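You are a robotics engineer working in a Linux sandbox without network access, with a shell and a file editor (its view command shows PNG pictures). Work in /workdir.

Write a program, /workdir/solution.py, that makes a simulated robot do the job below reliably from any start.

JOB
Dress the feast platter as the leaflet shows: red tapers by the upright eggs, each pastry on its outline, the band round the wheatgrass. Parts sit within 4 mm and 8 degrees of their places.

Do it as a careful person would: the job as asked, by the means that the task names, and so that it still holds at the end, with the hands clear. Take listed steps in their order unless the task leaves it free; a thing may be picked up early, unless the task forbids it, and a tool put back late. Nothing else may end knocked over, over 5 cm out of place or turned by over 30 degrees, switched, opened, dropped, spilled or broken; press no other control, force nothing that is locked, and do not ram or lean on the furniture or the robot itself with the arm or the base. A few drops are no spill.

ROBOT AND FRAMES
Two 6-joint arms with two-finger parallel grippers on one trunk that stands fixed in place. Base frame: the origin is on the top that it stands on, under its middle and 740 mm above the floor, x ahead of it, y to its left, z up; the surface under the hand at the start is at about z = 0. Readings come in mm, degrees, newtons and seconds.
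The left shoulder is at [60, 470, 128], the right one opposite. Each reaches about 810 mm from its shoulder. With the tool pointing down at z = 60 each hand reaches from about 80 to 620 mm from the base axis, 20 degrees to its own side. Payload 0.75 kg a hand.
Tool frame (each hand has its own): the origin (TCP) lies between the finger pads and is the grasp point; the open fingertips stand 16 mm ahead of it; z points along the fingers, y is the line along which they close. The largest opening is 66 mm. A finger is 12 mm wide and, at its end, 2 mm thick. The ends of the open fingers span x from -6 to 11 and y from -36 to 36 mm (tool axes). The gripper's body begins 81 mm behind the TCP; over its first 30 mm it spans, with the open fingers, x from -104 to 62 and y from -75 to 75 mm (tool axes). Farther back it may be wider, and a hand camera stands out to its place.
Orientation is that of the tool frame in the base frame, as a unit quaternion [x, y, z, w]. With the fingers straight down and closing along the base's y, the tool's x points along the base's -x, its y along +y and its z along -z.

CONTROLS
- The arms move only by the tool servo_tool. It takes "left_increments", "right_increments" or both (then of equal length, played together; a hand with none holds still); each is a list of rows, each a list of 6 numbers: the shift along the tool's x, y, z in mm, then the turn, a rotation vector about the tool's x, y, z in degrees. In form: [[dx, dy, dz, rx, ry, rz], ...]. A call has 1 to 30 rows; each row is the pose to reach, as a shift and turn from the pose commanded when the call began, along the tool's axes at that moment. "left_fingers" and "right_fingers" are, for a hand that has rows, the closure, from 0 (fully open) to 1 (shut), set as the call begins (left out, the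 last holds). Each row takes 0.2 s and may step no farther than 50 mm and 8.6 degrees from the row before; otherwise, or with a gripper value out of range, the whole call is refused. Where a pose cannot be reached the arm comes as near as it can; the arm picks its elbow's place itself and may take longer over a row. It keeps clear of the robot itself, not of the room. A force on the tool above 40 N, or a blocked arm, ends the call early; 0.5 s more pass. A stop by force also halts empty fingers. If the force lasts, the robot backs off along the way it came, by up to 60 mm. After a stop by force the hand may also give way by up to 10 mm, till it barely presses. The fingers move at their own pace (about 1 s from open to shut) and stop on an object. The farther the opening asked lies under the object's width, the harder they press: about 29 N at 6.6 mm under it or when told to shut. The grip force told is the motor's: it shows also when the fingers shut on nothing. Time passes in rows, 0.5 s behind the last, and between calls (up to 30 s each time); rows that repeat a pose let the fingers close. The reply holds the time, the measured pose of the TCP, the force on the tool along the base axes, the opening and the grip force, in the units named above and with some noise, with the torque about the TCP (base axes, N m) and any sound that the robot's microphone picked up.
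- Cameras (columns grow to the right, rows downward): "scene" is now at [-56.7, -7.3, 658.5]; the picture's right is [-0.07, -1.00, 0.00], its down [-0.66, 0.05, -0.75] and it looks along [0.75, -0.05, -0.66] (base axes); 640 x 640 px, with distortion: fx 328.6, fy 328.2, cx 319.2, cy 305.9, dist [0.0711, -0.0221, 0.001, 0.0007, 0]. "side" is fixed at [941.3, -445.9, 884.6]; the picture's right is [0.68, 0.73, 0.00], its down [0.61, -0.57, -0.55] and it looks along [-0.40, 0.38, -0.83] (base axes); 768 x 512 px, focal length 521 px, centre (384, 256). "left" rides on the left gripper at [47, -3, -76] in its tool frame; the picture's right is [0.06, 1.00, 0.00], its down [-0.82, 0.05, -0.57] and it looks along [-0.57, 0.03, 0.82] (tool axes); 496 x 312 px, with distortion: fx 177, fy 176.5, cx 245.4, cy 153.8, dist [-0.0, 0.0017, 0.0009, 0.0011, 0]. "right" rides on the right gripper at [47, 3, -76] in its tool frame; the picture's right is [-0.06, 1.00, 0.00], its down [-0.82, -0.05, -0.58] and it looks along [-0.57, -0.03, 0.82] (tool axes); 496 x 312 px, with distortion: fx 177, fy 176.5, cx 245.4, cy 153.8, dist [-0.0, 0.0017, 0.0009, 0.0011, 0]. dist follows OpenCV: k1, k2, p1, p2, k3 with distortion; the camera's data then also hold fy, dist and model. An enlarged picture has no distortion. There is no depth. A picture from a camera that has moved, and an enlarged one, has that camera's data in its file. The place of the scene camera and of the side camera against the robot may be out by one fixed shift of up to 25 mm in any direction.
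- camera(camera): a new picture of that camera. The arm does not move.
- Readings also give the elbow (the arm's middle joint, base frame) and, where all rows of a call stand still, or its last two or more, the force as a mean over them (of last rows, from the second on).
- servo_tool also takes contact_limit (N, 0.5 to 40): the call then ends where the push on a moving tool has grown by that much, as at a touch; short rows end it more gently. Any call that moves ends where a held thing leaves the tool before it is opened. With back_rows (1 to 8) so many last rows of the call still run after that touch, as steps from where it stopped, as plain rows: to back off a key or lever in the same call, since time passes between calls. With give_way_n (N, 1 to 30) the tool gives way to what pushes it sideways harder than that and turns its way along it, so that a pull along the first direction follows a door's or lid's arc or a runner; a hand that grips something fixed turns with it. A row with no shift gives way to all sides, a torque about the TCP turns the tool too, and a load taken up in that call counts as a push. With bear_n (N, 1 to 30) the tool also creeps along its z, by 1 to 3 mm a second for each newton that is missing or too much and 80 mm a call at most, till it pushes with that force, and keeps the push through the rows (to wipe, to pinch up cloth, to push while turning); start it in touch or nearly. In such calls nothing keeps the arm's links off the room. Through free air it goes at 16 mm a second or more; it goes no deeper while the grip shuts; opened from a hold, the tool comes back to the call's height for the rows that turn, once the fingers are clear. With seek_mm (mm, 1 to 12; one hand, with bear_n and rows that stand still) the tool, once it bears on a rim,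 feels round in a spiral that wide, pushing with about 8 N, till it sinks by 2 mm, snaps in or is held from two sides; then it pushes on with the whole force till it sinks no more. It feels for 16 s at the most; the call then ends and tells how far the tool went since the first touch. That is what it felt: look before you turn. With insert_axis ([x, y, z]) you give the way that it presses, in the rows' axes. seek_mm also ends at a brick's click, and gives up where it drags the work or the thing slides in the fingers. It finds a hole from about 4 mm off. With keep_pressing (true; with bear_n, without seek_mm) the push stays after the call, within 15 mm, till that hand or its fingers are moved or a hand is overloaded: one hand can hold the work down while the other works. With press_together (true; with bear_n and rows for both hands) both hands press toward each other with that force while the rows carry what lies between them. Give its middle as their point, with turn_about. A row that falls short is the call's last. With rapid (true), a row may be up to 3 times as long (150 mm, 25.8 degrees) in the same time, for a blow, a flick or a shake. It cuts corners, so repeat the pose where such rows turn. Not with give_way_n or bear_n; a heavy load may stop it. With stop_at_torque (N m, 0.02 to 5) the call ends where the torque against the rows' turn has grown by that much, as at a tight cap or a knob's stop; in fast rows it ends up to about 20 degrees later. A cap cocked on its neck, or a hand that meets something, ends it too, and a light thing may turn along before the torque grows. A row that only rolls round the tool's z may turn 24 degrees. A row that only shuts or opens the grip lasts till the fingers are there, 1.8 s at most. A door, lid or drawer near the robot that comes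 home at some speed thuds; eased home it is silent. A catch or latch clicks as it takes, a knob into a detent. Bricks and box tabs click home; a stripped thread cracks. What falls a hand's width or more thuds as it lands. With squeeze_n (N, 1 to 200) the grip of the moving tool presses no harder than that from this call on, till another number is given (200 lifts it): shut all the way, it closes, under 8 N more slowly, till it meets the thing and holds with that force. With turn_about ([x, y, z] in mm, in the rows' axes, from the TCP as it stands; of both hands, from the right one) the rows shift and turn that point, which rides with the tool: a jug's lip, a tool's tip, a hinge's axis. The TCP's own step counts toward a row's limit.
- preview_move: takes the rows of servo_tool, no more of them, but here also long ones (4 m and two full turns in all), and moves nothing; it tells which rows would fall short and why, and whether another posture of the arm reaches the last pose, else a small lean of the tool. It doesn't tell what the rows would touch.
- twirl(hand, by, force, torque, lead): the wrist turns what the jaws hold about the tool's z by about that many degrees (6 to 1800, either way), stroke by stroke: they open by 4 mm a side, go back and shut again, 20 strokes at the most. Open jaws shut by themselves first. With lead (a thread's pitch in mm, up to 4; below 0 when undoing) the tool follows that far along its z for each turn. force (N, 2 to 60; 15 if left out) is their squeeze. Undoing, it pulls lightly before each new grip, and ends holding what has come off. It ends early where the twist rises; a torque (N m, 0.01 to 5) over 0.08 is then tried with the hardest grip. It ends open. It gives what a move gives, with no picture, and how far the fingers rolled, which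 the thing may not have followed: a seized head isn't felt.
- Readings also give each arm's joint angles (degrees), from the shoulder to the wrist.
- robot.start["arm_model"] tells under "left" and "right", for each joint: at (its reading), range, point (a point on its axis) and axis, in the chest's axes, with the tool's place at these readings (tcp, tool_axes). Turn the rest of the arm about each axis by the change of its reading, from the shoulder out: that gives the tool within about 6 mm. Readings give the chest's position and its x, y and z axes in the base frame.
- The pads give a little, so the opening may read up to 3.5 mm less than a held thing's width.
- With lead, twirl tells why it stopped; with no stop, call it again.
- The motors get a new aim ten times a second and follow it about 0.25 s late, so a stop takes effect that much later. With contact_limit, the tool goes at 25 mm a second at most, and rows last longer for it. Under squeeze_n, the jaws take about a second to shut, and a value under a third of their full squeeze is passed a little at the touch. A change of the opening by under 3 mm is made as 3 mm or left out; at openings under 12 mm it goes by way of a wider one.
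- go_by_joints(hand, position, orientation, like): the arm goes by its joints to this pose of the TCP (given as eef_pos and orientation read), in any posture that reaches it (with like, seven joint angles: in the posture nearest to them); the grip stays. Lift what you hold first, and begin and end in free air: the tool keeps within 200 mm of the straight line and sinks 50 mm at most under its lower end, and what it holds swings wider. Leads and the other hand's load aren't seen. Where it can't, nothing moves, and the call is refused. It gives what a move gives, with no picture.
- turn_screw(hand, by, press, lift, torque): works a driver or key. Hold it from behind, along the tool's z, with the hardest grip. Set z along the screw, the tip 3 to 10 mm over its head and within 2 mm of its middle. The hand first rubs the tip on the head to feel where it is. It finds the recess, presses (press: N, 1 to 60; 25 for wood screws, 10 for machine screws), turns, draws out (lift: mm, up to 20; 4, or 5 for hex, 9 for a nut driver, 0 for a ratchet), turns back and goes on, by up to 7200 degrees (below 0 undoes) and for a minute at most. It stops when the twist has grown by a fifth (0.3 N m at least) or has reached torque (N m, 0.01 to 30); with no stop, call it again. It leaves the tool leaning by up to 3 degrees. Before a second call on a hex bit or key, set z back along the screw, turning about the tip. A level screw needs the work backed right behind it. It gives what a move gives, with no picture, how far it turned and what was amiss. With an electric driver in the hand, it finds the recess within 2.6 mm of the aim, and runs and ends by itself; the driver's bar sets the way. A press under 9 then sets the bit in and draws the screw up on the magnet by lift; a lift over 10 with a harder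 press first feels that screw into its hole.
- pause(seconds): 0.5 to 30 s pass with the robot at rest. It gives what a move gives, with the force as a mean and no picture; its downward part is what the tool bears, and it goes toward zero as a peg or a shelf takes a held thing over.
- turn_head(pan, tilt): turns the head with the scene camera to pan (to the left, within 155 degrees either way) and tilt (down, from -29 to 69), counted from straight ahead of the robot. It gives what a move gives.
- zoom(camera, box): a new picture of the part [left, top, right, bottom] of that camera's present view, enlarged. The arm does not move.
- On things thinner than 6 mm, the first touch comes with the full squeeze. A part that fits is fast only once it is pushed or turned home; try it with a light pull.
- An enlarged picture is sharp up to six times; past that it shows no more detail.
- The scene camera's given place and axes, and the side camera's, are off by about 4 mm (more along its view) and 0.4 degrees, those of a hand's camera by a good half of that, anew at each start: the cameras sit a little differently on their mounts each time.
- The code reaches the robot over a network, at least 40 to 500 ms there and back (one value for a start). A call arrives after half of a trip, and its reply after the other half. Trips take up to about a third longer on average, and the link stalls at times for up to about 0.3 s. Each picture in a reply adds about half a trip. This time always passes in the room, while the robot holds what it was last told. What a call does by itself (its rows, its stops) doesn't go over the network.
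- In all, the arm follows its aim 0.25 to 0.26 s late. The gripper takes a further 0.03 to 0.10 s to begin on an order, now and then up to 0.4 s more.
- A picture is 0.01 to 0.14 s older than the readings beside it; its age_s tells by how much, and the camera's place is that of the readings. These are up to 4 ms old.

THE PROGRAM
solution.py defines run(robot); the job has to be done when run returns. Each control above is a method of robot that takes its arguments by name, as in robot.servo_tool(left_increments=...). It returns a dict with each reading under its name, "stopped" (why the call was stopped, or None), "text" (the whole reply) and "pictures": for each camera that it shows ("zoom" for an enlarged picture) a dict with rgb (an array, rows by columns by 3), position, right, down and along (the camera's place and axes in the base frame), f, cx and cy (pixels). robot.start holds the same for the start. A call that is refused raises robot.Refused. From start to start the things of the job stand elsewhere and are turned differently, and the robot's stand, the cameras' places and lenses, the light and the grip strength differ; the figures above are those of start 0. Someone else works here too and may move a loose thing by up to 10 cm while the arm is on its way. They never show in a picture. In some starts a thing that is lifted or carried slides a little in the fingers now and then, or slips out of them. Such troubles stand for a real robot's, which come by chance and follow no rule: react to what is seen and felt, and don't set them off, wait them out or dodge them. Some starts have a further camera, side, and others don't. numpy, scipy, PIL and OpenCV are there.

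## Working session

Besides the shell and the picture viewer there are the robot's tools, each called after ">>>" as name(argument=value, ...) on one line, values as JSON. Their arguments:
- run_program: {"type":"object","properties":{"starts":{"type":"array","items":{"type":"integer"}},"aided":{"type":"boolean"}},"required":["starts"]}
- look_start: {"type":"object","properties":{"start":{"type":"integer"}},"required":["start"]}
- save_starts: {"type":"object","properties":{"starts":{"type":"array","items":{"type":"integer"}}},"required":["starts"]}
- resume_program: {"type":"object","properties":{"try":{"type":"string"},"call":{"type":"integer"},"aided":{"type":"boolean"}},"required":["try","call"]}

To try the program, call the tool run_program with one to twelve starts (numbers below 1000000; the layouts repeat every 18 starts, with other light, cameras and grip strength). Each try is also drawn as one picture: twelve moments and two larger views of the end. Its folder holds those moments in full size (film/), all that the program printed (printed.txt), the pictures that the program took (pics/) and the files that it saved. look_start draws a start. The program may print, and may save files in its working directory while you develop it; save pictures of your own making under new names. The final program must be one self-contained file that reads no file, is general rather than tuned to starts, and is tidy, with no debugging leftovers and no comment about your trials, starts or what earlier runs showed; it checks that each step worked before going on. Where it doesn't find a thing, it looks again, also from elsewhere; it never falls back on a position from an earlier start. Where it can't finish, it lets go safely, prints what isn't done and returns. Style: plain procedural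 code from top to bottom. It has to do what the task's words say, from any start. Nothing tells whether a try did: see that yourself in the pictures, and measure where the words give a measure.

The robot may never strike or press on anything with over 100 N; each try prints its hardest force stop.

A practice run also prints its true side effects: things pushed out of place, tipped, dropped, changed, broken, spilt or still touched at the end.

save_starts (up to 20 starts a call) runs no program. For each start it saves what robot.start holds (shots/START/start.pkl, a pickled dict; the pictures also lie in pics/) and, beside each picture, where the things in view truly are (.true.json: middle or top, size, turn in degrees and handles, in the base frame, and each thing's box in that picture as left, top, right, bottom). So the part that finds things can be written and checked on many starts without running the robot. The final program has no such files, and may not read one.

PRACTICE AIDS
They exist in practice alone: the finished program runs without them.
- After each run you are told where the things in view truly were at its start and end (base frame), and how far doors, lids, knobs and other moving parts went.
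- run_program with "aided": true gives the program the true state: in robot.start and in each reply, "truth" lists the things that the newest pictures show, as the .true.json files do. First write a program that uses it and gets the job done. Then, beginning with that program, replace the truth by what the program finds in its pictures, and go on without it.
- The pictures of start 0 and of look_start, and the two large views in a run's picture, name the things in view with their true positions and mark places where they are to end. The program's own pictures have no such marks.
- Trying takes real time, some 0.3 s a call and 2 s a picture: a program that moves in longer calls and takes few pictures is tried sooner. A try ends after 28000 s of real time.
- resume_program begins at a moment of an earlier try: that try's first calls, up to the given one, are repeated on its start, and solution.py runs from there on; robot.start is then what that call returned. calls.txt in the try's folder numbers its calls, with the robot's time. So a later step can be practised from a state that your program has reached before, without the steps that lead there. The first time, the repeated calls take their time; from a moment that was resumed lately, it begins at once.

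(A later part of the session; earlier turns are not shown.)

```bash
cd /workdir && cat src/p3d_hunt.py src/p4_move.py src/p5_calib.py
```

```text
# ---------------------------------------------------------------- finding what lies anyhow

VOXEL = 4.0


def orientations(kind):
    """Turns about its middle that show a thing from all sides."""
    step = 20 if kind in PASTRIES else 9
    steps = np.arange(41253 // step ** 2)
    axes = turn("z", 137.5 * steps) @ turn("y", np.degrees(np.arccos(1 - 2 * steps / len(steps))))
    spins = turn("z", np.arange(0, {"pakhlava": 180, "shekerbura": 360}.get(kind, 1), step))
    return (axes[:, None] @ spins).reshape(-1, 4, 4) @ frame(-KINDS[kind]["middle"])


def evidence(view, kind, tint, grid):
    """How far the tint stands out at the points of a grid in space, leaving out the look-alikes that are known."""
    small = straightened(view, box(*zip(grid[0, 0, 0], grid[-1, -1, -1])), 1.0, 0)
    free = np.float32(np.isfinite(small["image"][..., 0]))
    for other in WORLD["things"]:
        if look_alike(kind, other["kind"]):
            pixels = project(small, apply(other["pose"], KINDS[other["kind"]]["body"]))
            cv2.fillConvexPoly(free, cv2.convexHull(np.int32(pixels)), 0)
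    values = np.float32(tint(np.nan_to_num(small["image"]))) * free
    usual = cv2.GaussianBlur(values, (0, 0), 22) / (cv2.GaussianBlur(free, (0, 0), 22) + 0.01)
    excess = cv2.GaussianBlur((values - np.maximum(usual + 0.05, 0.35)) * free, (0, 0), 1.5)
    return np.nan_to_num(sample(excess, project(small, grid)))


def free_candidates(views, kind, place):
    """For each way up, the pose near the place where the pictures best show the thing's coats; best first."""
    edge, shape, ways = int(KINDS[kind]["radius"] / VOXEL) + 2, (27, 53, 53), KINDS[kind]["hulls"][0][:, :3]
    z, x, y = np.indices(np.add(shape, 2 * edge)) - edge
    grid = np.stack([x - 26, y - 26, z + 1], -1) * VOXEL + [*place[:2], 0]
    shown = np.float32([np.maximum(unit(view["pose"][:3, 3] - grid[edge + 6]) @ ways.T, 0) for view in views])
    windows = [sliding_window_view(np.einsum("vxyn,vzxy->nzxy", shown, [evidence(view, kind, tint, grid)
                                                                        for view in views]).copy(), shape, (1, 2, 3))
               for _, _, tint in KINDS[kind]["coats"]]
    middles, found = grid[edge:-edge, edge:-edge, edge:-edge], []
    for pose in orientations(kind):
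        score = np.zeros(shape, np.float32)
        score[middles[:, 0, 0, 2] + apply(pose, KINDS[kind]["body"])[:, 2].min() < -3] = -999
        for (points, normals, _), window in zip(KINDS[kind]["coats"], windows):
            cells = np.int32(np.round(apply(pose, points) / VOXEL)) + edge
            for way, (x, y, z) in zip(np.argmax(normals @ pose[:3, :3].T @ ways.T, 1), cells):
                score += window[way, z, x, y]
        found.append((score.max(), frame(middles[np.unravel_index(np.argmax(score), shape)]) @ pose))
    return [pose for _, pose in sorted(found, key=lambda item: -item[0])]


def free_sight(views, kind, pose):
    """Fit a thing to several pictures at once, from a rough pose and whatever it rests on."""
    bodies, parts = [blockers(view, kind, pose, scenery()) for view in views], ALL_ROUND.get(kind, KINDS[kind]["parts"])
    for reach in (6, 4, 2.5, 1.5, 1.2):
        sightings = [all_edges(view, pose, parts, reach, its) for view, its in zip(views, bodies)]
        pose = adjust(kind, pose, sightings, belief(kind, pose, [4, 4, 4, 8, 8, 8]), reach, [0.5] * len(views))
    clear = np.array([edges["clear"].sum() for edges in sightings])
    borne = clear * [agreement(edges, pose) for edges in sightings]
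    share = borne.sum() / max(clear.sum(), 60) + 0.03 * min(0, height_over_ground(kind, pose) + 1.5)
    return dict(kind=kind, pose=pose, agreement=share, worth=(share - 0.2) * clear.sum(),
                view=views[1 + np.argmax(borne[1:])], borne=borne, clear=clear)


def best_free_sight(views, kind, place):
    """The best fit from the likeliest rough poses, either way up, and from jolts of the best fits so far."""
    centre, dice = frame(KINDS[kind]["middle"]), np.random.default_rng(0)
    flips = centre @ turn("x", [0, 180]) @ inv(centre)
    fits = [free_sight(views, kind, pose @ flip) for pose in free_candidates(views, kind, place)[:8] for flip in flips]
    for k in range(40 if kind in PASTRIES else 10):
        fits.sort(key=lambda seen: -seen["worth"])
        jolt = centre @ from_row(dice.normal(0, [2, 2, 2, 7, 7, 7])) @ inv(centre) @ flips[int(k % 5 == 0)]
        fits.append(free_sight(views, kind, fits[k % 3]["pose"] @ jolt))
    best = max(fits, key=lambda seen: seen["worth"])
    return dict(best, pose=best["pose"] @ flips[int(kind == "band" and best["pose"][2, 2] < 0)])


def views_of(robot, place):
    """Pictures of a place from the nearer hand, over it and to both sides of it, and from the scene camera."""
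    hand, span, views = HANDS[int(place[1] < 0)], around(place, 90, 0, 50), []
    over = shift(*place[:2], 145) @ turn("z", heading(place - SHOULDER[hand]))
    for aside in (0, -130, 130):
        if travel(robot, hand, within_reach(hand, over @ pointing_down([20, aside, 0])), 14, must=False):
            views.append(look(robot, hand, span))
    travel(robot, hand, PARK[hand])
    return views + [look(robot, "scene", span)]


def is_perched(kind, pose):
    """Whether a thing at this pose leans on something or lies otherwise than things of its kind do."""
    tilts = [angle_between(way[:3, 2], [0, 0, 1]) for way in [pose, *attitudes(kind, True)]]
    aslant = kind != "egg" and np.abs(np.subtract(tilts[1:], tilts[0])).min() > 4.5
    return aslant or abs(resting(kind, pose)[2, 3] - pose[2, 3]) > 3


def hunt(robot, kind, place):
    """Look from several sides for a thing that lies anyhow near the place; returns whether it was found."""
    for last in (False, True):
        views = views_of(robot, place)
        seen = len(views) > 1 and best_free_sight(views, kind, place)
        if not seen or seen["agreement"] < 0.25:
            return False
        pose, middle = seen["pose"], middle_of(kind, seen["pose"])
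        sure = seen["agreement"] > 0.87 * LIKENESS[kind] and not overlaps(kind, pose, 7)
        if sure and (last or norm((middle - place)[:2]) < 45):
            how = "" if kind not in PASTRIES or pose[2, 2] > 0.75 else "overturned "
            WORLD["things"].append(dict(seen, kind=how + kind, perched=is_perched(kind, pose)))
            return True
        place = middle
    return False


def look_around(robot, kind, place, count):
    """Hunt for a thing at the place, and then at so many of the table's parts, the nearest first."""
    parts = box(WORLD["home"][0, 3] + np.array([-110, 90]), range(-460, 500, 200), [0])
    for spot in [place, *sorted(parts, key=lambda spot: norm(spot - place))[:count]]:
        if not missing(kind) or hunt(robot, kind, spot):
            break


# ---------------------------------------------------------------- keeping clear

PAD = np.array([3.0, 0, 12])
FINGER = np.vstack([box(xs, ys, [z]) for z, xs, ys in (
    (16, (-2, 9), (0, 2.5)), (-20, (-15, 17), (3.3, 18.5)), (-50, (-27, 29), (6, 27.5)), (-81, (-24, 24), (6, 29)))])
BODY = [box((-38, 32), (-75, 75), (-104, -80)), box((-114, -38), (-23, 23), (-141, -91)),
        box((32, 62), (-14, 14), (-94, -71)), box((-42, 26), (-30, 30), (-225, -104))]
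FINGER_FACES, BODY_FACES = faces(FINGER), [faces(part) for part in BODY]
FOREARM_FACES = faces(box((-42, 42), (-42, 42), (-35, 335)))
FINGER_EDGES = np.vstack([FINGER[:4] + (FINGER[4:8] - FINGER[:4]) * t for t in np.linspace(0, 1, 7)] + [FINGER[8:]])


def distance_to(points, planes):
    """Distance from a convex body, below nought inside it."""
    return np.max(points @ planes[:, :3].T + planes[:, 3], -1)


def gripper_bodies(pose, gap):
    return ([FINGER_FACES @ inv(pose @ np.diag([1, side, 1, 1]) @ shift(y=gap / 2)) for side in (1, -1)]
            + [planes @ inv(pose) for planes in BODY_FACES])


def arm_bodies(camera):
    """Faces of the parts of the arms that may be in this camera's way."""
    if camera != "scene":
        return gripper_bodies(tool(camera), ARM[camera]["gap"])[:2]
    bodies = []
    for hand in HANDS:
        elbow = ARM[hand]["base"] @ links(hand, ARM[hand]["q"] + ARM[hand]["offsets"])[2]
        bodies += gripper_bodies(tool(hand), ARM[hand]["gap"]) + [FOREARM_FACES @ inv(elbow)]
    return bodies


def near(balls, points, reach):
    low, high = points.min(0) - reach, points.max(0) + reach
    return balls[np.all((balls[:, :3] + balls[:, 3:] > low) & (balls[:, :3] - balls[:, 3:] < high), 1)]


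def hand_room(pose, opening, balls):
    """Least distance from the gripper to the balls, and its least height above the ground."""
    local = (balls[:, :3] - pose[:3, 3]) @ pose[:3, :3]
    close = (np.abs(local[:, 1]) < 100 + balls[:, 3]) & (np.abs(local[:, 0] + 25) < 115 + balls[:, 3])
    local, radius = local[close], balls[close, 3]
    low = local[:, 2] > -105 - radius
    folded = np.c_[local[low, 0], np.abs(local[low, 1]) - opening / 2, local[low, 2]]
    room = np.min(distance_to(folded, FINGER_FACES) - radius[low], initial=25)
    high = local[:, 2] < -45 + radius
    for planes in BODY_FACES:
        room = np.min(distance_to(local[high], planes) - radius[high] - 2, initial=room)
    edge = FINGER_EDGES + [0, opening / 2, 0]
    points = apply(pose, np.vstack([edge, edge * [1, -1, 1], *BODY]))
    return room, np.min(points[:, 2] - ground(points, 3))


def arm_room(hand, q, balls):
    """Least distance from the upper arm, elbow and forearm to the balls."""
    parts = [ARM[hand]["base"] @ link for link in links(hand, q + ARM[hand]["offsets"])]
    spine = np.vstack([apply(parts[1], [[0, 0, z] for z in (180, 240, 300)]),
                       apply(parts[2], [[0, 0, z] for z in range(0, 301, 30)])])
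    balls = near(balls, spine, 70)
    return np.min(norm(spine[:, None] - balls[:, :3], axis=-1) - balls[:, 3] - 45, initial=25)


def load_room(pose, load, balls):
    """Least distance from a carried thing, given as balls in the tool frame, to the balls and the ground."""
    centres = apply(pose, load[:, :3])
    balls = near(balls, centres, 25 + load[:, 3].max())
    gaps = norm(centres[:, None] - balls[:, :3], axis=-1) - balls[:, 3] - load[:, 3:]
    return min(np.min(gaps, initial=25), np.min(centres[:, 2] - load[:, 3] - ground(centres, 8)))


def room_at(hand, q, opening, balls, load=None):
    pose = tool_at(hand, q)
    room = min(*hand_room(pose, opening, balls), arm_room(hand, q, balls) + 6)
    return room if load is None else min(room, load_room(pose, load, balls))


def within_reach(hand, pose):
    """The pose, drawn towards the shoulder as far as needed to keep the elbow bent."""
    for _ in range(60):
        q = joints_for(hand, pose)
        if min(q[2], q[2] + ARM[hand]["offsets"][2]) > JOINT_LOW[2] - 2:
            break
        wrist = pose[:3, 3] - HAND_LENGTH * pose[:3, 2] - SHOULDER[hand]
        pose = frame(-2 * unit(wrist * [1, 1, 0])) @ pose
    return pose


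def lifted(hand, pose, height):
    return within_reach(hand, shift(z=max(0.0, height - pose[2, 3])) @ pose)


def swing(hand, start, end, height, pace, bow):
    """Postures of an eased move by the joints, the tool kept at or above the height and bowed to one side."""
    a, b = joints_for(hand, start), joints_for(hand, end)
    steps = tool_at(hand, a + (b - a) * np.linspace(0, 1, 9)[:, None])
    steps = np.array([to_row(inv(p) @ q) for p, q in zip(steps, steps[1:])])
    count = 1 + int(11 * max(norm(steps[:, :3], axis=1).max() / pace, norm(steps[:, 3:], axis=1).max() / 7.5)
                    + 2 * abs(bow) / pace)
    shares, aside = np.arange(1, count + 1) / count, bow * unit(np.cross([0, 0, 1], end[:3, 3] - start[:3, 3]))
    path = []
    for share in shares - 0.06 * np.sin(2 * np.pi * shares):
        plain = a + (b - a) * share
        bowed = frame(aside * np.sin(np.pi * share ** 1.5)) @ tool_at(hand, plain)
        raised = joints_for(hand, lifted(hand, bowed, height))
        path.append(allowed(raised if np.abs(raised - plain).max() < 40 else plain))
    return path


def route(hand, goal, opening, balls, load):
    """Up, across and down to the goal, no higher than needed; nothing where no way is clear.

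    A load goes round things rather than over them.
    """
    start, (pace, worth_of_room) = tool(hand), (40, 12) if load is None else (30, 4)
    ends = min(room_at(hand, q, opening, balls, load) for q in (ARM[hand]["q"], joints_for(hand, goal)))
    ways = itertools.product(np.arange(min(start[2, 3], goal[2, 3]), 330, 12 if load is None else 8), (12, 7),
                             [0] if load is None else (0, -35, 35, -70, 70, -105, 105))
    for height, needed, bow in sorted(ways, key=lambda way: way[0] - worth_of_room * way[1] + abs(way[2]) / 6):
        above, over = lifted(hand, start, height), lifted(hand, goal, height)
        rise = line(hand, start, above, 20) if height > start[2, 3] + 1 else []
        across = swing(hand, above, over, height, pace, bow)
        sink = line(hand, over, goal, 15) if height > goal[2, 3] + 1 else []
        corners = [ARM[hand]["q"], *rise][-1:] + across
        finer = [(a + b) / 2 for a, b in zip(corners, across)] + across
        if (np.abs(np.diff(corners, axis=0)).max() < (16 if bow else 90)
                and all(room_at(hand, q, opening, balls, load) > needed for q in finer)
                and all(room_at(hand, q, opening, balls, load) > min(ends - 2, 4) for q in rise + sink)):
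            return rise + rise[-1:] + across + across[-1:] * bool(sink) + sink
    return None


def travel(robot, hand, goal, opening=None, must=True):
    """Take the hand, with what it holds, to the goal by a clear way."""
    arm = ARM[hand]
    options = {} if opening is None else {hand + "_fingers": closure(opening)}
    for _ in range(3):
        held = arm["held"]
        load = None if held is None else placed_balls(held["kind"], held["in_hand"])
        path = route(hand, goal, max(arm["gap"], opening or 0), obstacles(), load)
        if path is None:
            break
        stopped = drive(robot, {hand: path}, **options)
        if not stopped:
            return True
        if held is not None and ("held thing" in stopped or not holding(hand)):
            raise Trouble(f"the {held['kind']} slipped out")
        anchor(robot, hand)
    if must:
        raise Trouble(f"the {hand} hand found no clear way")
    return False


# ---------------------------------------------------------------- calibrating the arms

PARK = {hand: pointing_down([260, -520 * SIDE[hand], 260]) for hand in HANDS}
VIEWPOINTS = np.array([[-14, 28, 48, -29, 95, -64], [-7, -4, 110, 9, 34, -118], [-8, 22, 84, -39, 30, -70],
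                       [-18, 39, 51, 38, 101, -30], [-35, 2, 114, 60, 53, -11], [-6, 22, 72, 10, 98, 16],
                       [-2, 22, 85, 46, 33, 74], [-13, 49, 36, 48, 80, 134], [-43, 11, 89, 41, 72, 156]], float)
ARM_DOUBT = np.r_[[3] * 6, 15, 15, 3, 0.6, 0.6, 0.6, 1.5, 1.5, 5, 0.25, 0.25, 0.25]


def take_stock(robot):
    for store in (ARM, LENS, WORLD):
        store.clear()
    for camera in ("scene",) + HANDS:
        LENS[camera] = dict(robot.start["pictures"][camera], gain=np.ones(3, np.float32))
    WORLD.update(scene=given_pose(LENS["scene"]), platter=shift(510, 0, FLOOR), things=[], boards=[], fixed=[],
                 mirages=[], lost=[], abandoned=[], doubt=0, step=(), finished=False)
    for hand in HANDS:
        ARM[hand] = dict(sent=reading_pose(robot.start, hand), held=None, lag=np.c_[np.zeros(6), -SAG, FRICTION],
                         lag_spread=np.tile(np.diag([0.1, 0.2, 0.1]) ** 2, (6, 1, 1)),
                         given_mount=inv(reading_pose(robot.start, hand)) @ given_pose(LENS[hand]))
        set_errors(hand, np.zeros(18))
    note(robot.start)


def set_errors(hand, errors):
    ARM[hand].update(offsets=errors[:6], mount=ARM[hand]["given_mount"] @ from_row(errors[12:]),
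                     base=frame(SHOULDER[hand]) @ from_row(errors[6:12]) @ frame(-SHOULDER[hand]))


def fit_arm(hand, sightings):
    """Fit joint offsets, base and camera mount to the platter poses seen; returns each sighting's misfit."""
    errors, trust = np.zeros(18), np.ones(len(sightings))

    def misfit(change):
        set_errors(hand, errors + change)
        return np.concatenate([root @ to_row(inv(seen) @ inv(tool_at(hand, q) @ ARM[hand]["mount"]) @ WORLD["platter"])
                               for q, seen, root in sightings])

    for turn_of_fit in range(7):
        error, slope = jacobian(misfit, 18)
        sizes = norm(error.reshape(-1, 6), axis=1)
        if turn_of_fit > 2:
            trust = 1 / (1 + (sizes / 4) ** 2)
        weight = np.repeat(trust, 6)
        errors = errors - np.linalg.solve(slope.T @ (slope * weight[:, None]) + np.diag(ARM_DOUBT ** -2.0),
                                          slope.T @ (weight * error) + errors / ARM_DOUBT ** 2)
    set_errors(hand, errors)
    return sizes


def sight_platter(robot, hand, first):
    """The platter's pose in the hand camera, or nothing where too little of it shows."""
    platter = WORLD["platter"]
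    view = look(robot, hand, around(platter[:3, 3], 220 if first else 175))
    yaw = heading(platter[:3, 0])
    guesses = [platter, search_platter(view, platter[:3, 3], 75, yaw + np.arange(-12, 13, 2))]
    if first:
        balance(view, guesses)
    seen, information, count = best_fit(view, guesses)
    if count < 120:
        return []
    spread = 9 * inv(information) + np.diag([0.15] * 3 + [0.04] * 3) ** 2
    return [(view["q"], inv(view["pose"]) @ seen, np.linalg.cholesky(inv(spread)).T)]


def calibrate(robot, hand):
    """Look at the platter from many postures to learn where this hand truly is."""
    for _ in range(3):
        sightings, before = [], WORLD["platter"]
        facing = SIDE[hand] * heading(before[:3, 3] - SHOULDER[hand])
        for viewpoint in VIEWPOINTS:
            q = viewpoint + [min(facing, 52), 0, 0, 0, 0, 0] - ARM[hand]["offsets"]
            if travel(robot, hand, tool_at(hand, q), must=False):
                sightings += sight_platter(robot, hand, not sightings)
            if sightings:
                sizes = fit_arm(hand, sightings)
        travel(robot, hand, PARK[hand])
        find_platter(robot)
        if sightings and np.sum(sizes < 10) >= 5 and norm(to_row(inv(before) @ WORLD["platter"])) < 1.5:
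            return
    raise Trouble(f"the {hand} arm could not be calibrated")
```

```bash
cd /workdir && cat src/p6_plan.py
```

```text
# ---------------------------------------------------------------- choosing grips

def grip(point, yaw=0.0, pitch=0.0, roll=0.0):
    """A tool pose in a thing's own frame, with the pads about the point."""
    return frame(point) @ turn("z", yaw) @ turn("x", roll) @ turn("y", 180 + pitch) @ frame(-PAD)


def low_grips(place, yaws, tips, roll=0, cost=0.0, opening=44):
    """Grips on a flat thing, with their costs, that keep the fingertips so high above its base."""
    grips = []
    for yaw, pitch, roll in itertools.product(yaws, range(-60, 61, 5), range(-roll, roll + 1, 5)):
        dip = np.abs([np.cos(np.radians(pitch)), *np.sin(np.radians([pitch, roll]))]) @ [4, 6, opening / 2]
        grips.append((grip((*place, tips + dip), yaw, pitch, roll), cost + (roll / 9) ** 2))
    return grips


def skewed_grips(skews, tips, roll):
    """Grips on a shekerbura that are not square to its straight side."""
    return [one for skew in skews
            for one in low_grips((2.8 - skew ** 2 / 310, skew * abs(skew) / 515), (skew - 90, skew + 90), tips, roll,
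                                 2 + (skew / 22) ** 2, 44 + abs(skew) / 4)]


def lifting(grips):
    """Those skewed grips that do not press the shekerbura down and out of the fingers."""
    return [(pose, cost) for pose, cost in grips if pose[0, 2] > -0.14]


def side_grips(point, yaws):
    """Grips on a pastry's sides from all round."""
    return [(grip(point, yaw, pitch, roll), (roll / 9) ** 2)
            for yaw, pitch, roll in itertools.product(yaws, range(-180, 180, 6), range(-20, 21, 10))]


def face_grips(radius, yaws):
    """Grips on a pastry's top and base, so far from its middle."""
    return [(turn("z", yaw) @ grip((0, -radius, 10.4), 0, pitch, 90 + roll) @ frame(PAD) @ turn("z", flip) @ frame(-PAD),
             (roll / 9) ** 2)
            for yaw, pitch, roll, flip in itertools.product(yaws, range(-60, 61, 15), (-10, 0, 10), (0, 180))]


def handling(grips, symmetry, squeeze=3, rise=35, heights=(23, 9, 1.5)):
    """Grips with their costs, the turns that leave the thing looking the same, and the squeeze in newtons.

    The empty hand comes and goes at the rise over the grip. The heights over its place are those at which
    the thing is carried, lined up and let go; they are low, so that a slip does little harm.
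    """
    return dict(grips=np.array([pose for pose, _ in grips]), costs=np.array([cost for _, cost in grips], float),
                spins=turn("z", np.arange(0, 360, symmetry)), squeeze=squeeze, rise=rise, carry=heights[0],
                stops=heights[1:])


TAPER_HANDLING = handling([(grip((0, 0, z), 0, pitch), z / 60 - 0.7) for z in (42, 56, 70)
                           for pitch in range(-100, 101, 10)], 15, 9, 58, (58, 22, 4))
HANDLING = {
    "pot": handling([(grip((0, 0, 24), 0, pitch), 0) for pitch in range(-100, 101, 5)], 15, 9, 88, (28, 12, 3.5)),
    "band": handling(low_grips((0, 0), [0], 3.8)[2:-2], 15, 3, 80, (80, 69, 2.5)),
    "red taper": TAPER_HANDLING,
    "yellow taper": TAPER_HANDLING,
    "egg": handling([(grip((0, 0, 25.5), 0, pitch, roll), abs(roll) / 40) for roll in (0, -25, 25, -50, 50)
                     for pitch in range(-160, 161, 20 if roll else 5)], 15, 7, 45, (27, 16, 3)),
    "pakhlava": handling(low_grips((0, 0), (-31, 31), 4.2, 20) + low_grips((0, 0), (-31, 31), 8.5, 10, 1)
                         + low_grips((0, 0), (-45, 45), 4.2, 15, 3), 180),
    "shekerbura": handling(low_grips((2.8, 0), (-90, 90), 4, 20) + low_grips((2.8, 0), (-90, 90), 8.5, 0, 1)
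                           + lifting(skewed_grips((-30, -15, 15, 30), 4, 10)), 360),
    "overturned pakhlava": handling(side_grips((0, 0, 10), (-31, 31)), 180, heights=(23, 2)),
    "overturned shekerbura": handling(side_grips((2.8, 0, 6.5), (-90, 90)), 360, heights=(23, 2)),
    "upended pakhlava": handling(face_grips(12, (-90, -59, -30, 0, 30, 59)), 180, heights=(23, 2)),
    "upended shekerbura": handling(face_grips(7, range(0, 360, 45)), 360, heights=(23, 2)),
}
# The ways that a pastry can be tipped and still fall on its base, gentlest first: towards which side, and how far.
TUMBLES = {"pakhlava": ([(0, 0)], [(-59, 43), (59, 43)], [(-31, 58), (31, 58)]),
           "shekerbura": ([(0, 0)], [(side, 43) for side in range(0, 360, 90)], [(-90, 64), (90, 64)])}
TWISTS = {"pakhlava": handling(low_grips((0, 0), (-59, -45, -31, 31, 45, 59), 4, 20, 0, 54)
                               + low_grips((0, 0), (-59, -45, -31, 31, 45, 59), 11, 5, 1, 54), 180),
          "shekerbura": handling(skewed_grips((-45, -30, 30, 45), 4, 15)
                                 + skewed_grips((-45, -30, 30, 45), 11, 5), 360)}


def awkwardness(hand, kind, tools, floor):
    """A cost for each tool pose, from its lean and from how near the joints come to their limits."""
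    lean = angle_between(tools[..., :3, 2], [0, 0, -1])
    half = KINDS[kind]["width"] / 2
    corners = np.vstack([box((-2, 9), (-half, half), [16]), *BODY[:3]])
    possible = lean < (76 if kind in FALLEN else 63)
    possible[possible] = (tools[possible][:, 2, :3] @ corners.T).min(1) + tools[possible][:, 2, 3] > floor - 3
    q = np.array([joints_for(hand, shift(z=z) @ tools[possible]) for z in (0, HANDLING[kind]["rise"])])
    margin = joint_margin(hand, q).min(0)
    strain = (lean[possible] / 35) ** 2 + 1.5 * ramp(margin, 10, 0) ** 2 + ramp(q[0, :, 2], 55, 26) ** 2
    cost = np.full(lean.shape, np.inf)
    cost[possible] = np.where(margin > 0, strain, np.inf)
    return cost


def crowding(hand, kind, pose, tool_pose, balls, slack=0.0):
    """A cost for how tight it is round the fingers and how much they hide, and the opening that suits best."""
    own = placed_balls(kind, pose) - [0, 0, 0, slack]
    close = np.vstack([near(balls, apply(tool_pose, [PAD, [0, 0, -140]]), 135), own])
    swept = np.vstack([close - [0, 0, z, 0] for z in (0, 9, 20, 35)])
    cost, best = np.inf, 66.0
    for opening in np.unique(np.minimum(KINDS[kind]["width"] + np.array([8, 13, 19, 30]), 66)):
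        room, height = hand_room(tool_pose, opening, swept)
        if room > 0.5 and height + 2 * slack > 0.5:
            tightness = 5 * ramp(room, 6, 0.5) ** 2 + 4 * ramp(height + slack, 4, 0.5) ** 2
            cost, best = min((cost, best), (tightness, opening))
    if arm_room(hand, joints_for(hand, tool_pose), balls) < 3:
        return np.inf, best
    covered = behind(WORLD["scene"][:3, 3], own[:, :3], gripper_bodies(tool_pose, KINDS[kind]["width"]))
    return cost + (3 if kind == "pot" else 0.8) * covered.mean() ** 2, best


def best_grip(hand, kind, poses, balls, way):
    """The cost, pose and opening of the best of these grips on a thing that goes through these poses."""
    holds = way["spins"] @ way["grips"][:, None]
    cost = np.max([awkwardness(hand, kind, pose @ holds, ground(pose[:3, 3], -20)) for pose in poses], 0)
    cost, holds, best = (cost + way["costs"][:, None]).ravel(), holds.reshape(-1, 4, 4), (np.inf, None, None)
    for k in np.argsort(cost)[:80]:
        if cost[k] + 0.3 < best[0]:
            penalties, openings = zip(*[crowding(hand, kind, pose, pose @ holds[k], balls) for pose in poses])
            best = min(best, (cost[k] + max(penalties), holds[k], openings[0]), key=lambda one: one[0])
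    return best


def ease(hand, kind, pose, balls):
    return best_grip(hand, kind, [pose], balls, HANDLING[kind])[0]


def free_spots(hand, kind, balls):
    """Resting poses on clear flat ground in easy reach, where a thing can be put down and taken anew."""
    x, y = np.meshgrid(np.arange(255, WORLD["edge"] - 100, 15), SIDE[hand] * np.arange(-505, -170, 15))
    spots = np.c_[x.ravel(), y.ravel(), np.zeros(x.size)]
    under = ground(spots[:, None] + circle(KINDS[kind]["radius"] + 8, 0, 16))
    spots = spots[(np.ptp(under, axis=1) == 0) & (under[:, 0] != FLOOR)]
    room = np.array([np.min(norm(balls[:, :2] - spot[:2], axis=1) - balls[:, 3]) for spot in spots])
    room -= KINDS[kind]["radius"]
    poses = []
    for distance in (400, 520):
        score = np.minimum(room, 45) - 0.2 * np.abs(norm((spots - SHOULDER[hand])[:, :2], axis=1) - distance)
        score -= 10 * (spots[:, 0] < 380) + 99 * (room <= 0)
        if room[np.argmax(score)] > 0:
            poses += [resting(kind, frame(spots[np.argmax(score)] - middle_of(kind, way) * [1, 1, 0]) @ way)
                      for way in attitudes(kind, kind != "band")]
    return poses


def tumbling_poses(thing, spots):
    """Lists of poses over the spots in which to let a fallen pastry go; in the last it is tipped as it is now."""
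    kind, attitude = thing["kind"], frame(rotation=thing["pose"][:3, :3])
    choices = [[turn("z", side) @ turn("y", tilt) @ turn("z", -side) for side, tilt in tumbles]
               for tumbles in TUMBLES[sort_of(kind)]] + [[attitude]]
    for k, ways in enumerate(choices):
        poses = [spot @ frame(-middle_of(kind, way)) @ way for spot in spots for way in ways]
        yield [shift(z=gap - height_over_ground(kind, pose)) @ pose for pose in poses for gap in (0, 8)[:1 + (k > 1)]]


def whim(shape):
    """Random costs that grow while nothing works, so that other ways get tried."""
    return np.random.default_rng(int(10 * WORLD["doubt"])).random(shape) * max(0, WORLD["doubt"] - 1)


def plan_move(hand, thing, goals):
    """The first move of the easiest way to one of the goals, by way of up to two free spots.

    Gives the tool's pose and opening for taking the thing, unless it is held, and for putting it down.
    """
    kind, held, balls = thing["kind"], ARM[hand]["held"] is thing, obstacles(thing)
    grips, extra = HANDLING[kind]["grips"], HANDLING[kind]["costs"]
    if held:
        grips, extra = np.concatenate([grips, [inv(thing["in_hand"])]]), np.r_[extra, 0]
    poses = [thing["pose"], *goals, *free_spots(hand, kind, balls)]
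    holds = HANDLING[kind]["spins"] @ grips[:, None]
    cost = np.array([awkwardness(hand, kind, pose @ holds, ground(pose[:3, 3], -20)) for pose in poses])
    for k in range(1 + held * len(goals)):
        cost[k] += np.abs(joints_for(hand, poses[k] @ holds) - ARM[hand]["q"]).max(-1) / 200
    cost += whim(cost.shape[:2] + (1,))
    openings = {}
    if held:
        cost[0] = np.inf
        cost[0, -1, 0], openings[0, len(grips) - 1, 0] = 0, None
    arrived = np.where([0 < k <= len(goals) for k in range(len(poses))], 0, np.inf)
    least, detour = cost.min(2), 5 if held else 3
    for _ in range(1500):
        to_go = [arrived]
        for _ in range(2):
            onward = np.min(least + to_go[-1][:, None], 0) + extra
            to_go.append(np.r_[np.inf, np.minimum(arrived, np.min(least + onward, 1) + detour)[1:]])
        chain, state = [], 0
        while arrived[state] > 0:
            total = least[state] + extra + least + to_go.pop()[:, None]
            after, g = np.unravel_index(np.argmin(total), total.shape)
            if total[after, g] == np.inf:
                return None
            chain += [(s, g, np.argmin(cost[s, g])) for s in (state, after)]
            state = after
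        unchecked = [step for step in chain if step not in openings]
        if not unchecked:
            start, end = (poses[s] @ holds[g, m] for s, g, m in chain[:2])
            return dict(take=start, opening=openings[chain[0]], put=end, release=openings[chain[1]],
                        goal=poses[chain[1][0]])
        for s, g, m in unchecked:
            penalty, openings[s, g, m] = crowding(hand, kind, poses[s], poses[s] @ holds[g, m], balls,
                                                  1.5 * (held and g == len(grips) - 1))
            cost[s, g, m] += penalty
            least[s, g] = cost[s, g].min()
    return None


def jammed(kind, pose, balls):
    """How many mm a thing at this pose reaches into the side of a board or into another thing."""
    points = apply(pose, KINDS[kind]["body"])
    in_board = sum(np.any(points[:, 2] < ground(points, -inward) - 3) for inward in range(20))
    return max(in_board, sunk_in(kind, pose, balls).max())


def plan_twist(hand, thing):
    """A way to turn a pastry that cannot be lifted as it lies, if there is one; it turns less than the hand does."""
    kind, pose, balls = thing["kind"], thing["pose"], obstacles(thing)
    way, best = TWISTS.get(sort_of(kind)), (np.inf, None)
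    if way is None:
        return None
    level = frame(middle_of(kind, pose)) @ turn("z", heading(pose[:3, 0])) @ frame(-KINDS[kind]["middle"])
    way = dict(way, grips=inv(pose) @ level @ way["grips"], costs=way["costs"] + whim(len(way["costs"])))
    for angle, ahead in itertools.product((-55, 55, -35, 35), (-12, 0)):
        poses = [shift(ahead * share) @ spun(kind, pose, [angle * share])[0] for share in (0, 0.65, 1)]
        jam = max(jammed(kind, one, balls) for one in poses) - jammed(kind, pose, balls)
        if jam > 16:
            continue
        cost, hold, opening = best_grip(hand, kind, poses, balls, way)
        after = shift(*poses[1][:2, 3], float(ground(poses[1][:3, 3]))) @ turn("z", heading(poses[1][:3, 0]))
        cost += jam / 2 + min(ease(hand, kind, after, balls), 12) - abs(angle) / 30
        if cost < best[0]:
            best = (cost, dict(take=pose @ hold, path=[one @ hold for one in poses], opening=opening))
    return best[1]


# ---------------------------------------------------------------- the leaflet's design

STEPS = (("pot",), ("band",), ("red taper", "yellow taper"), ("egg",), ("pakhlava",), ("shekerbura",))
PATIENCE = 8
SLOTS = {kind: [turn("z", angle) @ shift(radius, 0, height) for angle in angles] for kind, radius, height, angles in (
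    ("pot", 0, 0, [0]), ("band", 0, SEATS["band", "pot"][0], [0]), ("red taper", 65, 0, range(60, 360, 120)),
    ("yellow taper", 65, 0, range(0, 360, 120)), ("egg", 122, SEATS["egg", "ring"][0], range(60, 360, 120)),
    ("pakhlava", 122, 0, range(30, 360, 60)), ("shekerbura", 122, 0, range(0, 360, 120)))}


def twin(kind, goal, pose):
    """Of the poses that look the same as the goal, the one nearest to the pose."""
    between = (inv(goal) @ pose)[:2, :2]
    yaw = np.degrees(np.arctan2(between[1, 0] - between[0, 1], between[0, 0] + between[1, 1]))
    return goal @ turn("z", yaw - (wrap(yaw, 360 / len(HANDLING[kind]["spins"])) if kind in PASTRIES else 0))


def misplacement(kind, pose, goal):
    """How many mm and degrees a thing is from the goal."""
    goal = twin(kind, goal, pose)
    return norm(middle_of(kind, pose) - middle_of(kind, goal)), norm(to_row(inv(goal) @ pose)[3:])


def fills(thing, slot):
    """Whether the thing is in the slot; a pastry is judged more strictly until it has once been seen to be."""
    distance, angle = misplacement(thing["kind"], thing["pose"], WORLD["platter"] @ slot)
    return distance < (4 if thing["kind"] not in PASTRIES else 3.3 if thing.get("seated") else 2.7) and angle < 6


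def in_place(thing):
    return any(fills(thing, slot) for slot in SLOTS.get(thing["kind"], ()))


def open_slots(kinds):
    return [(kind, slot) for kind in kinds for slot in SLOTS.get(kind, ())
            if not any(thing["kind"] == kind and fills(thing, slot) for thing in WORLD["things"])]


def next_step():
    """The kinds of the first step that is neither done nor given up."""
    return next((kinds for kinds in STEPS if open_slots(kinds) and kinds not in WORLD["abandoned"]), ())
```

```bash
cd /workdir && cat src/p7_act.py
```

```text
# ---------------------------------------------------------------- taking and putting down

def holding(hand):
    return ARM[hand]["gap"] > KINDS[ARM[hand]["held"]["kind"]]["width"] - 8


def glide(robot, goals, pace=10, free=True):
    """Move one or both hands in a straight line."""
    stopped = drive(robot, {hand: line(hand, tool(hand), goal, pace) for hand, goal in goals.items()}, free)
    if stopped:
        raise Trouble(f"a move was stopped: {stopped}")


def forms_of(thing):
    """The kinds as which a thing may be taken."""
    sort = sort_of(thing["kind"])
    if not thing.get("perched") or any(ARM[hand]["held"] is thing for hand in HANDS):
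        return [thing["kind"]]
    return [sort] * int(sort not in PASTRIES or thing["pose"][2, 2] > 0.75) + [f for f in FALLEN if sort_of(f) == sort]


def planned(hand, thing, slots):
    """The next move with the thing: towards one of the slots or, with none given, to a free spot."""
    spots = free_spots(hand, forms_of(thing)[-1], obstacles(thing))
    ways = [(kind, [WORLD["platter"] @ slot for slot in slots] or spots) for kind in forms_of(thing) if kind in LOOSE]
    if forms_of(thing)[-1] in FALLEN:
        ways += [(kind, goals) for goals in tumbling_poses(thing, spots) for kind in forms_of(thing) if kind in FALLEN]
    if ARM[hand]["held"] is thing:
        ways.append((thing["kind"], [shift(z=5) @ spot for spot in spots]))
    for thing["kind"], goals in ways:
        move = plan_move(hand, thing, goals)
        if move:
            return move
    move = ARM[hand]["held"] is not thing and plan_twist(hand, thing)
    if not move:
        raise Trouble(f"no way was found to move the {thing['kind']}")
    return move


def check_held(robot, hand, measure=True):
    """Whether the thing is held as it was; trouble where it is gone."""
    thing = ARM[hand]["held"]
    thing["pose"] = tool(hand) @ thing["in_hand"]
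    if not holding(hand):
        raise Trouble(f"the {thing['kind']} is not in the hand")
    return thing["kind"] in FALLEN or not has_slid(robot, hand, measure)


def descend(robot, hand, pose, rise):
    """Bring the empty hand down to the pose from that far above it."""
    for height, tolerance in ((max(22, rise - 55), 1.5), (0, 1.0)):
        glide(robot, {hand: shift(z=height) @ pose})
        if norm(settle(robot, hand, shift(z=height) @ pose, PAD, tolerance, 1.3 * tolerance)) > 4.5:
            raise Trouble(f"the {hand} hand did not get to its place")


def twist(robot, hand, thing, move):
    """Turn a pastry without lifting it; the next look tells how it lies then."""
    descend(robot, hand, move["take"], 35)
    forget(thing)
    fingers(robot, {hand: 0}, 3, rows=8)
    steps = zip(move["path"], move["path"][1:])
    drive(robot, {hand: [q for start, end in steps for q in line(hand, start, end, 4, 4)]}, free=False)
    fingers(robot, {hand: move["opening"]}, rows=7)
    glide(robot, {hand: within_reach(hand, shift(z=35) @ tool(hand))}, free=False)
    anchor(robot, hand)


def take(robot, hand, thing, move):
    """Grip the thing from above it and lift it."""
    kind, way = thing["kind"], HANDLING[thing["kind"]]
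    descend(robot, hand, move["take"], way["rise"])
    fingers(robot, {hand: 0}, way["squeeze"], rows=8)
    off_centre = apply(inv(tool(hand)) @ move["take"], PAD)[1]
    thing["in_hand"], ARM[hand]["held"] = shift(y=-off_centre) @ inv(tool(hand)) @ thing["pose"], thing
    if not holding(hand):
        raise Trouble(f"the fingers missed the {kind}")
    glide(robot, {hand: shift(z=way["carry"]) @ move["take"]}, 8)
    check_held(robot, hand)


def lower(robot, hand, goal, height, expected):
    """Bring the held thing to a height over the goal; returns whether it got there unmoved in the fingers."""
    thing = ARM[hand]["held"]
    sideways, tries = (1.3, 6) if height > 5 else (2.0, 3)
    target = shift(z=height) @ twin(thing["kind"], goal, thing["pose"]) @ inv(thing["in_hand"])
    change = to_row(inv(shift(z=height) @ expected) @ target)
    if norm(change[:3]) > 9 or norm(change[3:]) > 9 or joint_margin(hand, joints_for(hand, target)) < -4:
        return False
    glide(robot, {hand: target}, 7)
    off = settle(robot, hand, target, thing["in_hand"][:3, 3], 0.6 * sideways, 1.6, tries)
    return check_held(robot, hand, False) and norm(off[:2]) < sideways and -3 < off[2] < (4.5 if height < 5 else 3)


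def put(robot, hand, slots):
    """Put the held thing in one of the slots, or on a free spot from where it can be taken better."""
    thing = ARM[hand]["held"]
    way = HANDLING[thing["kind"]]
    for _ in range(4):
        move, before = planned(hand, thing, slots), WORLD["platter"]
        travel(robot, hand, shift(z=way["carry"]) @ move["put"])
        find_platter(robot)
        goal = WORLD["platter"] @ inv(before) @ move["goal"] if on_platter(move["goal"]) else move["goal"]
        check_held(robot, hand)
        if all(lower(robot, hand, goal, height, move["put"]) for height in way["stops"]):
            break
    else:
        raise Trouble(f"the {thing['kind']} could not be lined up")
    fingers(robot, {hand: max(move["release"], ARM[hand]["gap"] + 6)})
    thing["pose"], thing["perched"], ARM[hand]["held"] = resting(thing["kind"], thing["pose"]), False, None
    if thing["kind"] in FALLEN:
        forget(thing)
        glide(robot, {hand: within_reach(hand, tool(hand) @ shift(z=-35))}, 5)
    glide(robot, {hand: within_reach(hand, shift(z=way["rise"]) @ tool(hand))})


# ---------------------------------------------------------------- turning the platter

RIM_OPENING, RIM_BACK = 16, shift(z=-28)
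RIM_WAYS = list(itertools.product(range(0, 360, 8), (0, 7, 14), (-90, 90)))
RIM_GRIPS = np.array([turn("z", angle) @ shift(165.3, 0, 8) @ turn("y", lean) @ grip((0, 0, 0), yaw)
                      for angle, lean, yaw in RIM_WAYS])


def rim_holds(hand, poses):
    """Where this hand can pinch the rim and follow it through the platter's poses: cost, bearing and grip."""
    things = [thing for thing in scenery() if thing["kind"] != "platter"]
    scenes = [np.vstack([placed_balls(thing["kind"], pose @ inv(poses[0]) @ thing["pose"] if on_platter(thing["pose"])
                                      else thing["pose"]) for thing in things]) for pose in poses]
    tools = poses[:, None] @ RIM_GRIPS
    q = joints_for(hand, tools)
    margin = np.minimum(joint_margin(hand, q), joint_margin(hand, joints_for(hand, tools @ RIM_BACK)))
    holds, whims = [], whim(len(RIM_GRIPS)) / 2
    for k in np.nonzero((margin.min(0) > 1) & (np.abs(np.diff(q, axis=0)).max((0, 2)) < 40))[0]:
        room, height = np.min([hand_room(pose, RIM_OPENING, balls) for pose, balls in zip(tools[:, k], scenes)], 0)
        if room > 4 and height > 2 and min(arm_room(hand, *step) for step in zip(q[:, k], scenes)) > 8:
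            cost = ramp(room, 12, 4) + ramp(margin[:, k].min(), 10, 0) + RIM_WAYS[k][1] / 20 + whims[k]
            holds.append((cost, RIM_WAYS[k][0], RIM_GRIPS[k]))
    return holds


def turned(angle, shares):
    """The platter's poses as it is turned and, where the way is free, eased back towards its own spot."""
    way = WORLD["home"][:3, 3] - WORLD["platter"][:3, 3]
    way *= min(1, 30 / max(norm(way), 1))
    for thing in WORLD["things"]:
        balls = placed_balls(thing["kind"], thing["pose"])
        if not on_platter(thing["pose"]) and np.min(
                norm((balls[:, :3] - WORLD["platter"][:3, 3] - way)[:, :2], axis=1) - balls[:, 3]) < 172:
            way *= 0
    return frame(np.outer(shares, way)) @ WORLD["platter"] @ turn("z", angle * shares)


def plan_stroke(angle):
    """The first of as few equal strokes as will turn the platter by the angle, and each hand's grip for it."""
    for count in range(1 + int(abs(angle) // 95), 12):
        poses = turned(angle / count, np.linspace(0, 1, 9))
        pairs = [(left[0] + right[0] + ramp((right[1] - left[1]) % 360, 140, 95), left[2], right[2])
                 for left, right in itertools.product(*[rim_holds(hand, poses) for hand in HANDS])
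                 if 95 < (right[1] - left[1]) % 360 < 220]
        if pairs:
            return angle / count, dict(zip(HANDS, min(pairs, key=lambda pair: pair[0])[1:]))
    raise Trouble("the platter's rim cannot be held")


def stroke(robot, angle, grips):
    """Pinch the rim with both hands, turn the platter about its middle and let go."""
    before = WORLD["platter"]
    for hand in HANDS if angle > 0 else HANDS[::-1]:
        travel(robot, hand, before @ grips[hand] @ RIM_BACK, RIM_OPENING)
    find_platter(robot)
    start = WORLD["platter"]
    if norm(to_row(inv(before) @ start)) > 4:
        return 0.0
    glide(robot, {hand: start @ grips[hand] for hand in HANDS}, 7)
    if max(norm(settle(robot, hand, start @ grips[hand], PAD, 1.2, 1.5)) for hand in HANDS) > 5:
        raise Trouble("a hand did not get to the platter's rim")
    fingers(robot, dict.fromkeys(HANDS, 0), 15)
    if not all(3 < ARM[hand]["gap"] < 11 for hand in HANDS):
        raise Trouble("a hand missed the platter's rim")
    shares = np.linspace(0, 1, 5 + int(abs(angle) / 3))[1:]
    poses = turned(angle, shares - 0.12 * np.sin(2 * np.pi * shares))
    stopped = drive(robot, {hand: list(joints_for(hand, poses @ grips[hand])) for hand in HANDS}, free=False)
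    now, then = (np.array([apply(hold(hand), PAD) for hand in HANDS]) for hold in (tool, grips.get))
    pose = turn("z", heading(now[1] - now[0]) - heading(then[1] - then[0]))
    move_platter(shift(*(now.mean(0) - apply(pose, then.mean(0)))[:2], FLOOR) @ pose)
    fingers(robot, dict.fromkeys(HANDS, RIM_OPENING))
    glide(robot, {hand: tool(hand) @ RIM_BACK for hand in HANDS}, free=not stopped)
    for hand in HANDS if stopped else ():
        anchor(robot, hand)
    find_platter(robot)
    gained = wrap(heading(WORLD["platter"][:3, 0]) - heading(start[:3, 0]))
    if stopped and gained / angle < 0.3:
        raise Trouble(f"turning the platter was stopped: {stopped}")
    return gained


def turn_platter(robot, angle):
    for _ in range(7):
        if abs(angle) < 6:
            return
        angle -= stroke(robot, *plan_stroke(angle))
    raise Trouble("the platter did not turn")


# ---------------------------------------------------------------- the job

EASY = 2.6


def slot_costs(hand, slots, angle):
    """How awkward each slot would be with the platter turned by the angle."""
    now = WORLD["platter"]
    move_platter(now @ turn("z", angle))
    balls = obstacles(*[thing for thing in WORLD["things"] if on_platter(thing["pose"]) and not in_place(thing)])
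    costs = np.array([ease(hand, kind, WORLD["platter"] @ slot, balls) for kind, slot in slots])
    move_platter(now)
    return costs


def best_turn(hand, slots):
    """The turn that brings the most slots within easy reach for the fewest strokes."""
    def gain(angle):
        costs = slot_costs(hand, slots, angle)
        handy = costs[costs < EASY]
        return np.sum(EASY + 2 - handy) / (1 + abs(angle) / 120) - min(costs.min(), 99) / 100
    return max((angle for angle in range(-170, 181, 10) if abs(angle) > 15), key=gain)


def clear_platter(robot, thing):
    """Take a thing that lies astray on the platter to its place or off the platter, turning it within reach."""
    kind, hand = thing["kind"], KINDS[thing["kind"]]["hand"]
    lying = [(form, inv(WORLD["platter"]) @ thing["pose"]) for form in forms_of(thing)]
    if not bring_round(robot, hand, lying, 3):
        slots = open_slots([kind] if kind in next_step() else [])
        handy = [slot for (_, slot), cost in zip(slots, slot_costs(hand, slots, 0)) if cost < EASY]
        transfer(robot, hand, thing, handy)


def bring_round(robot, hand, slots, allowance=0):
    """Turn the platter if none of the slots is handy and one can be made so; returns whether it was turned."""
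    now = slot_costs(hand, slots, 0).min()
    angle = best_turn(hand, slots) if now > EASY + allowance else 0
    if angle and slot_costs(hand, slots, angle).min() < now - 0.5:
        turn_platter(robot, angle)
        return True
    return False


def transfer(robot, hand, thing, slots):
    """Look at the thing from close by and, unless it proves to be in place, make the next move with it."""
    above = shift(z=HANDLING[thing["kind"]]["rise"])
    move = planned(hand, thing, slots)
    travel(robot, hand, above @ move["take"], move["opening"])
    inspect(robot, hand, thing)
    if in_place(thing):
        return
    move, thing["seated"] = planned(hand, thing, slots), False
    travel(robot, hand, above @ move["take"], move["opening"])
    if "put" in move:
        take(robot, hand, thing, move)
        put(robot, hand, slots)
    else:
        twist(robot, hand, thing, move)


def choices_of(kinds):
    """The things that could fill an open slot, each with either hand, easiest first."""
    things = [thing for thing in WORLD["things"] if sort_of(thing["kind"]) in kinds and not in_place(thing)]
    choices = [(min(ease(hand, thing["kind"], thing["pose"], obstacles(thing)), 12) + 3 * thing.get("tries", 0)
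                + 20 * (hand != KINDS[kinds[0]]["hand"]) + 30 * (thing["pose"][1, 3] * SIDE[hand] > 120)
                + 4 * (thing["kind"] in FALLEN), hand, thing)
               for thing in things if open_slots([sort_of(thing["kind"])]) for hand in HANDS]
    return [choice[1:] for choice in sorted(choices, key=lambda choice: choice[0])]


def advance(robot, kinds):
    """Put one more thing of these kinds in its place, or turn the platter so that one can be."""
    astray = [thing for thing in WORLD["things"] if on_platter(thing["pose"]) and not in_place(thing)]
    if astray and WORLD["doubt"] < 4:
        clear_platter(robot, astray[0])
        return
    wanted = open_slots(kinds)[0][0]
    if not choices_of(kinds) and WORLD["doubt"] > 1.5:
        WORLD["mirages"] = [mirage for mirage in WORLD["mirages"] if sort_of(mirage[0]) != wanted]
        look_around(robot, wanted, WORLD["boards"][HANDS.index(KINDS[wanted]["hand"])][:3, 3], 8)
    choices = choices_of(kinds)
    if not choices:
        raise Trouble(f"the {wanted} was not found")
    hand, thing = choices[0]
    tries = thing.get("tries", 0)
    things = [other for its_hand, other in choices if its_hand == hand and other.get("tries", 0) <= tries]
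    slots = [] if thing["kind"] in FALLEN else open_slots({other["kind"] for other in things})
    if slots:
        if bring_round(robot, hand, slots):
            return
        costs = slot_costs(hand, slots, 0)
        kind = slots[np.argmin(costs)][0]
        thing = next(other for other in things if other["kind"] == kind)
        slots = [slot for (its, slot), cost in zip(slots, costs) if its == kind and cost <= max(EASY, costs.min())]
    thing["tries"] = thing.get("tries", 0) + 1
    if thing["tries"] > 3:
        distrust(thing)
    transfer(robot, hand, thing, slots)
    thing["tries"] = 0


def park(robot):
    for hand in HANDS:
        if norm(tool(hand)[:3, 3] - PARK[hand][:3, 3]) > 40:
            travel(robot, hand, PARK[hand])


def attempt(robot, action, *arguments):
    """Do something that may fail; returns whether it worked."""
    try:
        action(robot, *arguments)
        return True
    except (Trouble, robot.Refused) as trouble:
        print(f"Trouble: {trouble}")
        return False


def drop_low(robot, hand):
    """Let the held thing go from as low as it can be brought just here."""
    thing = ARM[hand]["held"]
    load, balls, pose = placed_balls(thing["kind"], thing["in_hand"]), obstacles(), tool(hand)
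    while room_at(hand, joints_for(hand, shift(z=-2) @ pose), ARM[hand]["gap"], balls, load) > 1 and pose[2, 3] > 0:
        pose = shift(z=-2) @ pose
    glide(robot, {hand: pose})


def withdraw(robot, hand):
    """Open the hand, take it straight up from whatever may lie under it, and park it."""
    if norm(tool(hand)[:3, 3] - PARK[hand][:3, 3]) > 40:
        fingers(robot, {hand: min(66, ARM[hand]["gap"] + 10)})
        for height in (140, 230):
            glide(robot, {hand: lifted(hand, tool(hand), height)})
            if travel(robot, hand, PARK[hand], must=height > 140):
                break
    anchor(robot, hand)


def let_go(robot):
    """After trouble: set down what is held, open the hands and take them away."""
    for hand in HANDS:
        thing = ARM[hand]["held"]
        if thing is not None:
            fingers(robot, {hand: 0})
            if holding(hand):
                attempt(robot, put, hand, [])
        if ARM[hand]["held"] is not None:
            if holding(hand):
                attempt(robot, drop_low, hand)
            thing["pose"], ARM[hand]["held"], WORLD["dropped"] = tool(hand) @ thing["in_hand"], None, True
            forget(thing)
        attempt(robot, withdraw, hand)


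def prepare(robot):
    park(robot)
    for hand in HANDS:
        anchor(robot, hand)
    if "home" not in WORLD:
        level_world(robot)
        WORLD["home"] = WORLD["platter"]
    find_furniture(robot)
    for hand in HANDS:
        survey(robot, True)
        calibrate(robot, hand)


def off_home():
    return wrap(heading(WORLD["home"][:3, 0]) - heading(WORLD["platter"][:3, 0]))


def work(robot):
    """Look how things stand and do what comes next."""
    park(robot)
    if WORLD["doubt"] > 0:
        attempt(robot, find_furniture)
    if WORLD.pop("dropped", False):
        find_platter(robot)
        hunt(robot, *WORLD["lost"][-1])
    survey(robot, WORLD["doubt"] >= 1)
    while WORLD["lost"]:
        look_around(robot, *WORLD["lost"].pop(), 3)
    WORLD["step"] = next_step()
    if WORLD["step"]:
        advance(robot, WORLD["step"])
    elif abs(off_home()) > 6:
        turn_platter(robot, off_home())
    else:
        WORLD["finished"] = True


def run(robot):
    take_stock(robot)
    if not any(attempt(robot, prepare) for _ in range(3)):
        let_go(robot)
        print("Not done: nothing was put on the platter.")
        return
    fewest = len(open_slots(LOOSE))
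    for _ in range(90):
        worked = attempt(robot, work)
        if not worked:
            let_go(robot)
        WORLD["doubt"] = 0 if len(open_slots(LOOSE)) < fewest else WORLD["doubt"] + (0.3 if worked else 1)
        fewest = min(fewest, len(open_slots(LOOSE)))
        if WORLD["finished"] or (WORLD["doubt"] > PATIENCE and not WORLD["step"]):
            break
        if WORLD["doubt"] > PATIENCE:
            WORLD.update(abandoned=WORLD["abandoned"] + [WORLD["step"]], doubt=0)
    attempt(robot, park)
    undone = [f"{len(open_slots([kind]))} x {kind} not in place" for kind in LOOSE if open_slots([kind])]
    undone += ["the platter is not turned back"] * int(abs(off_home()) > 10)
    print("Not done: " + "; ".join(undone) + "." if undone else "The platter is dressed.")
```

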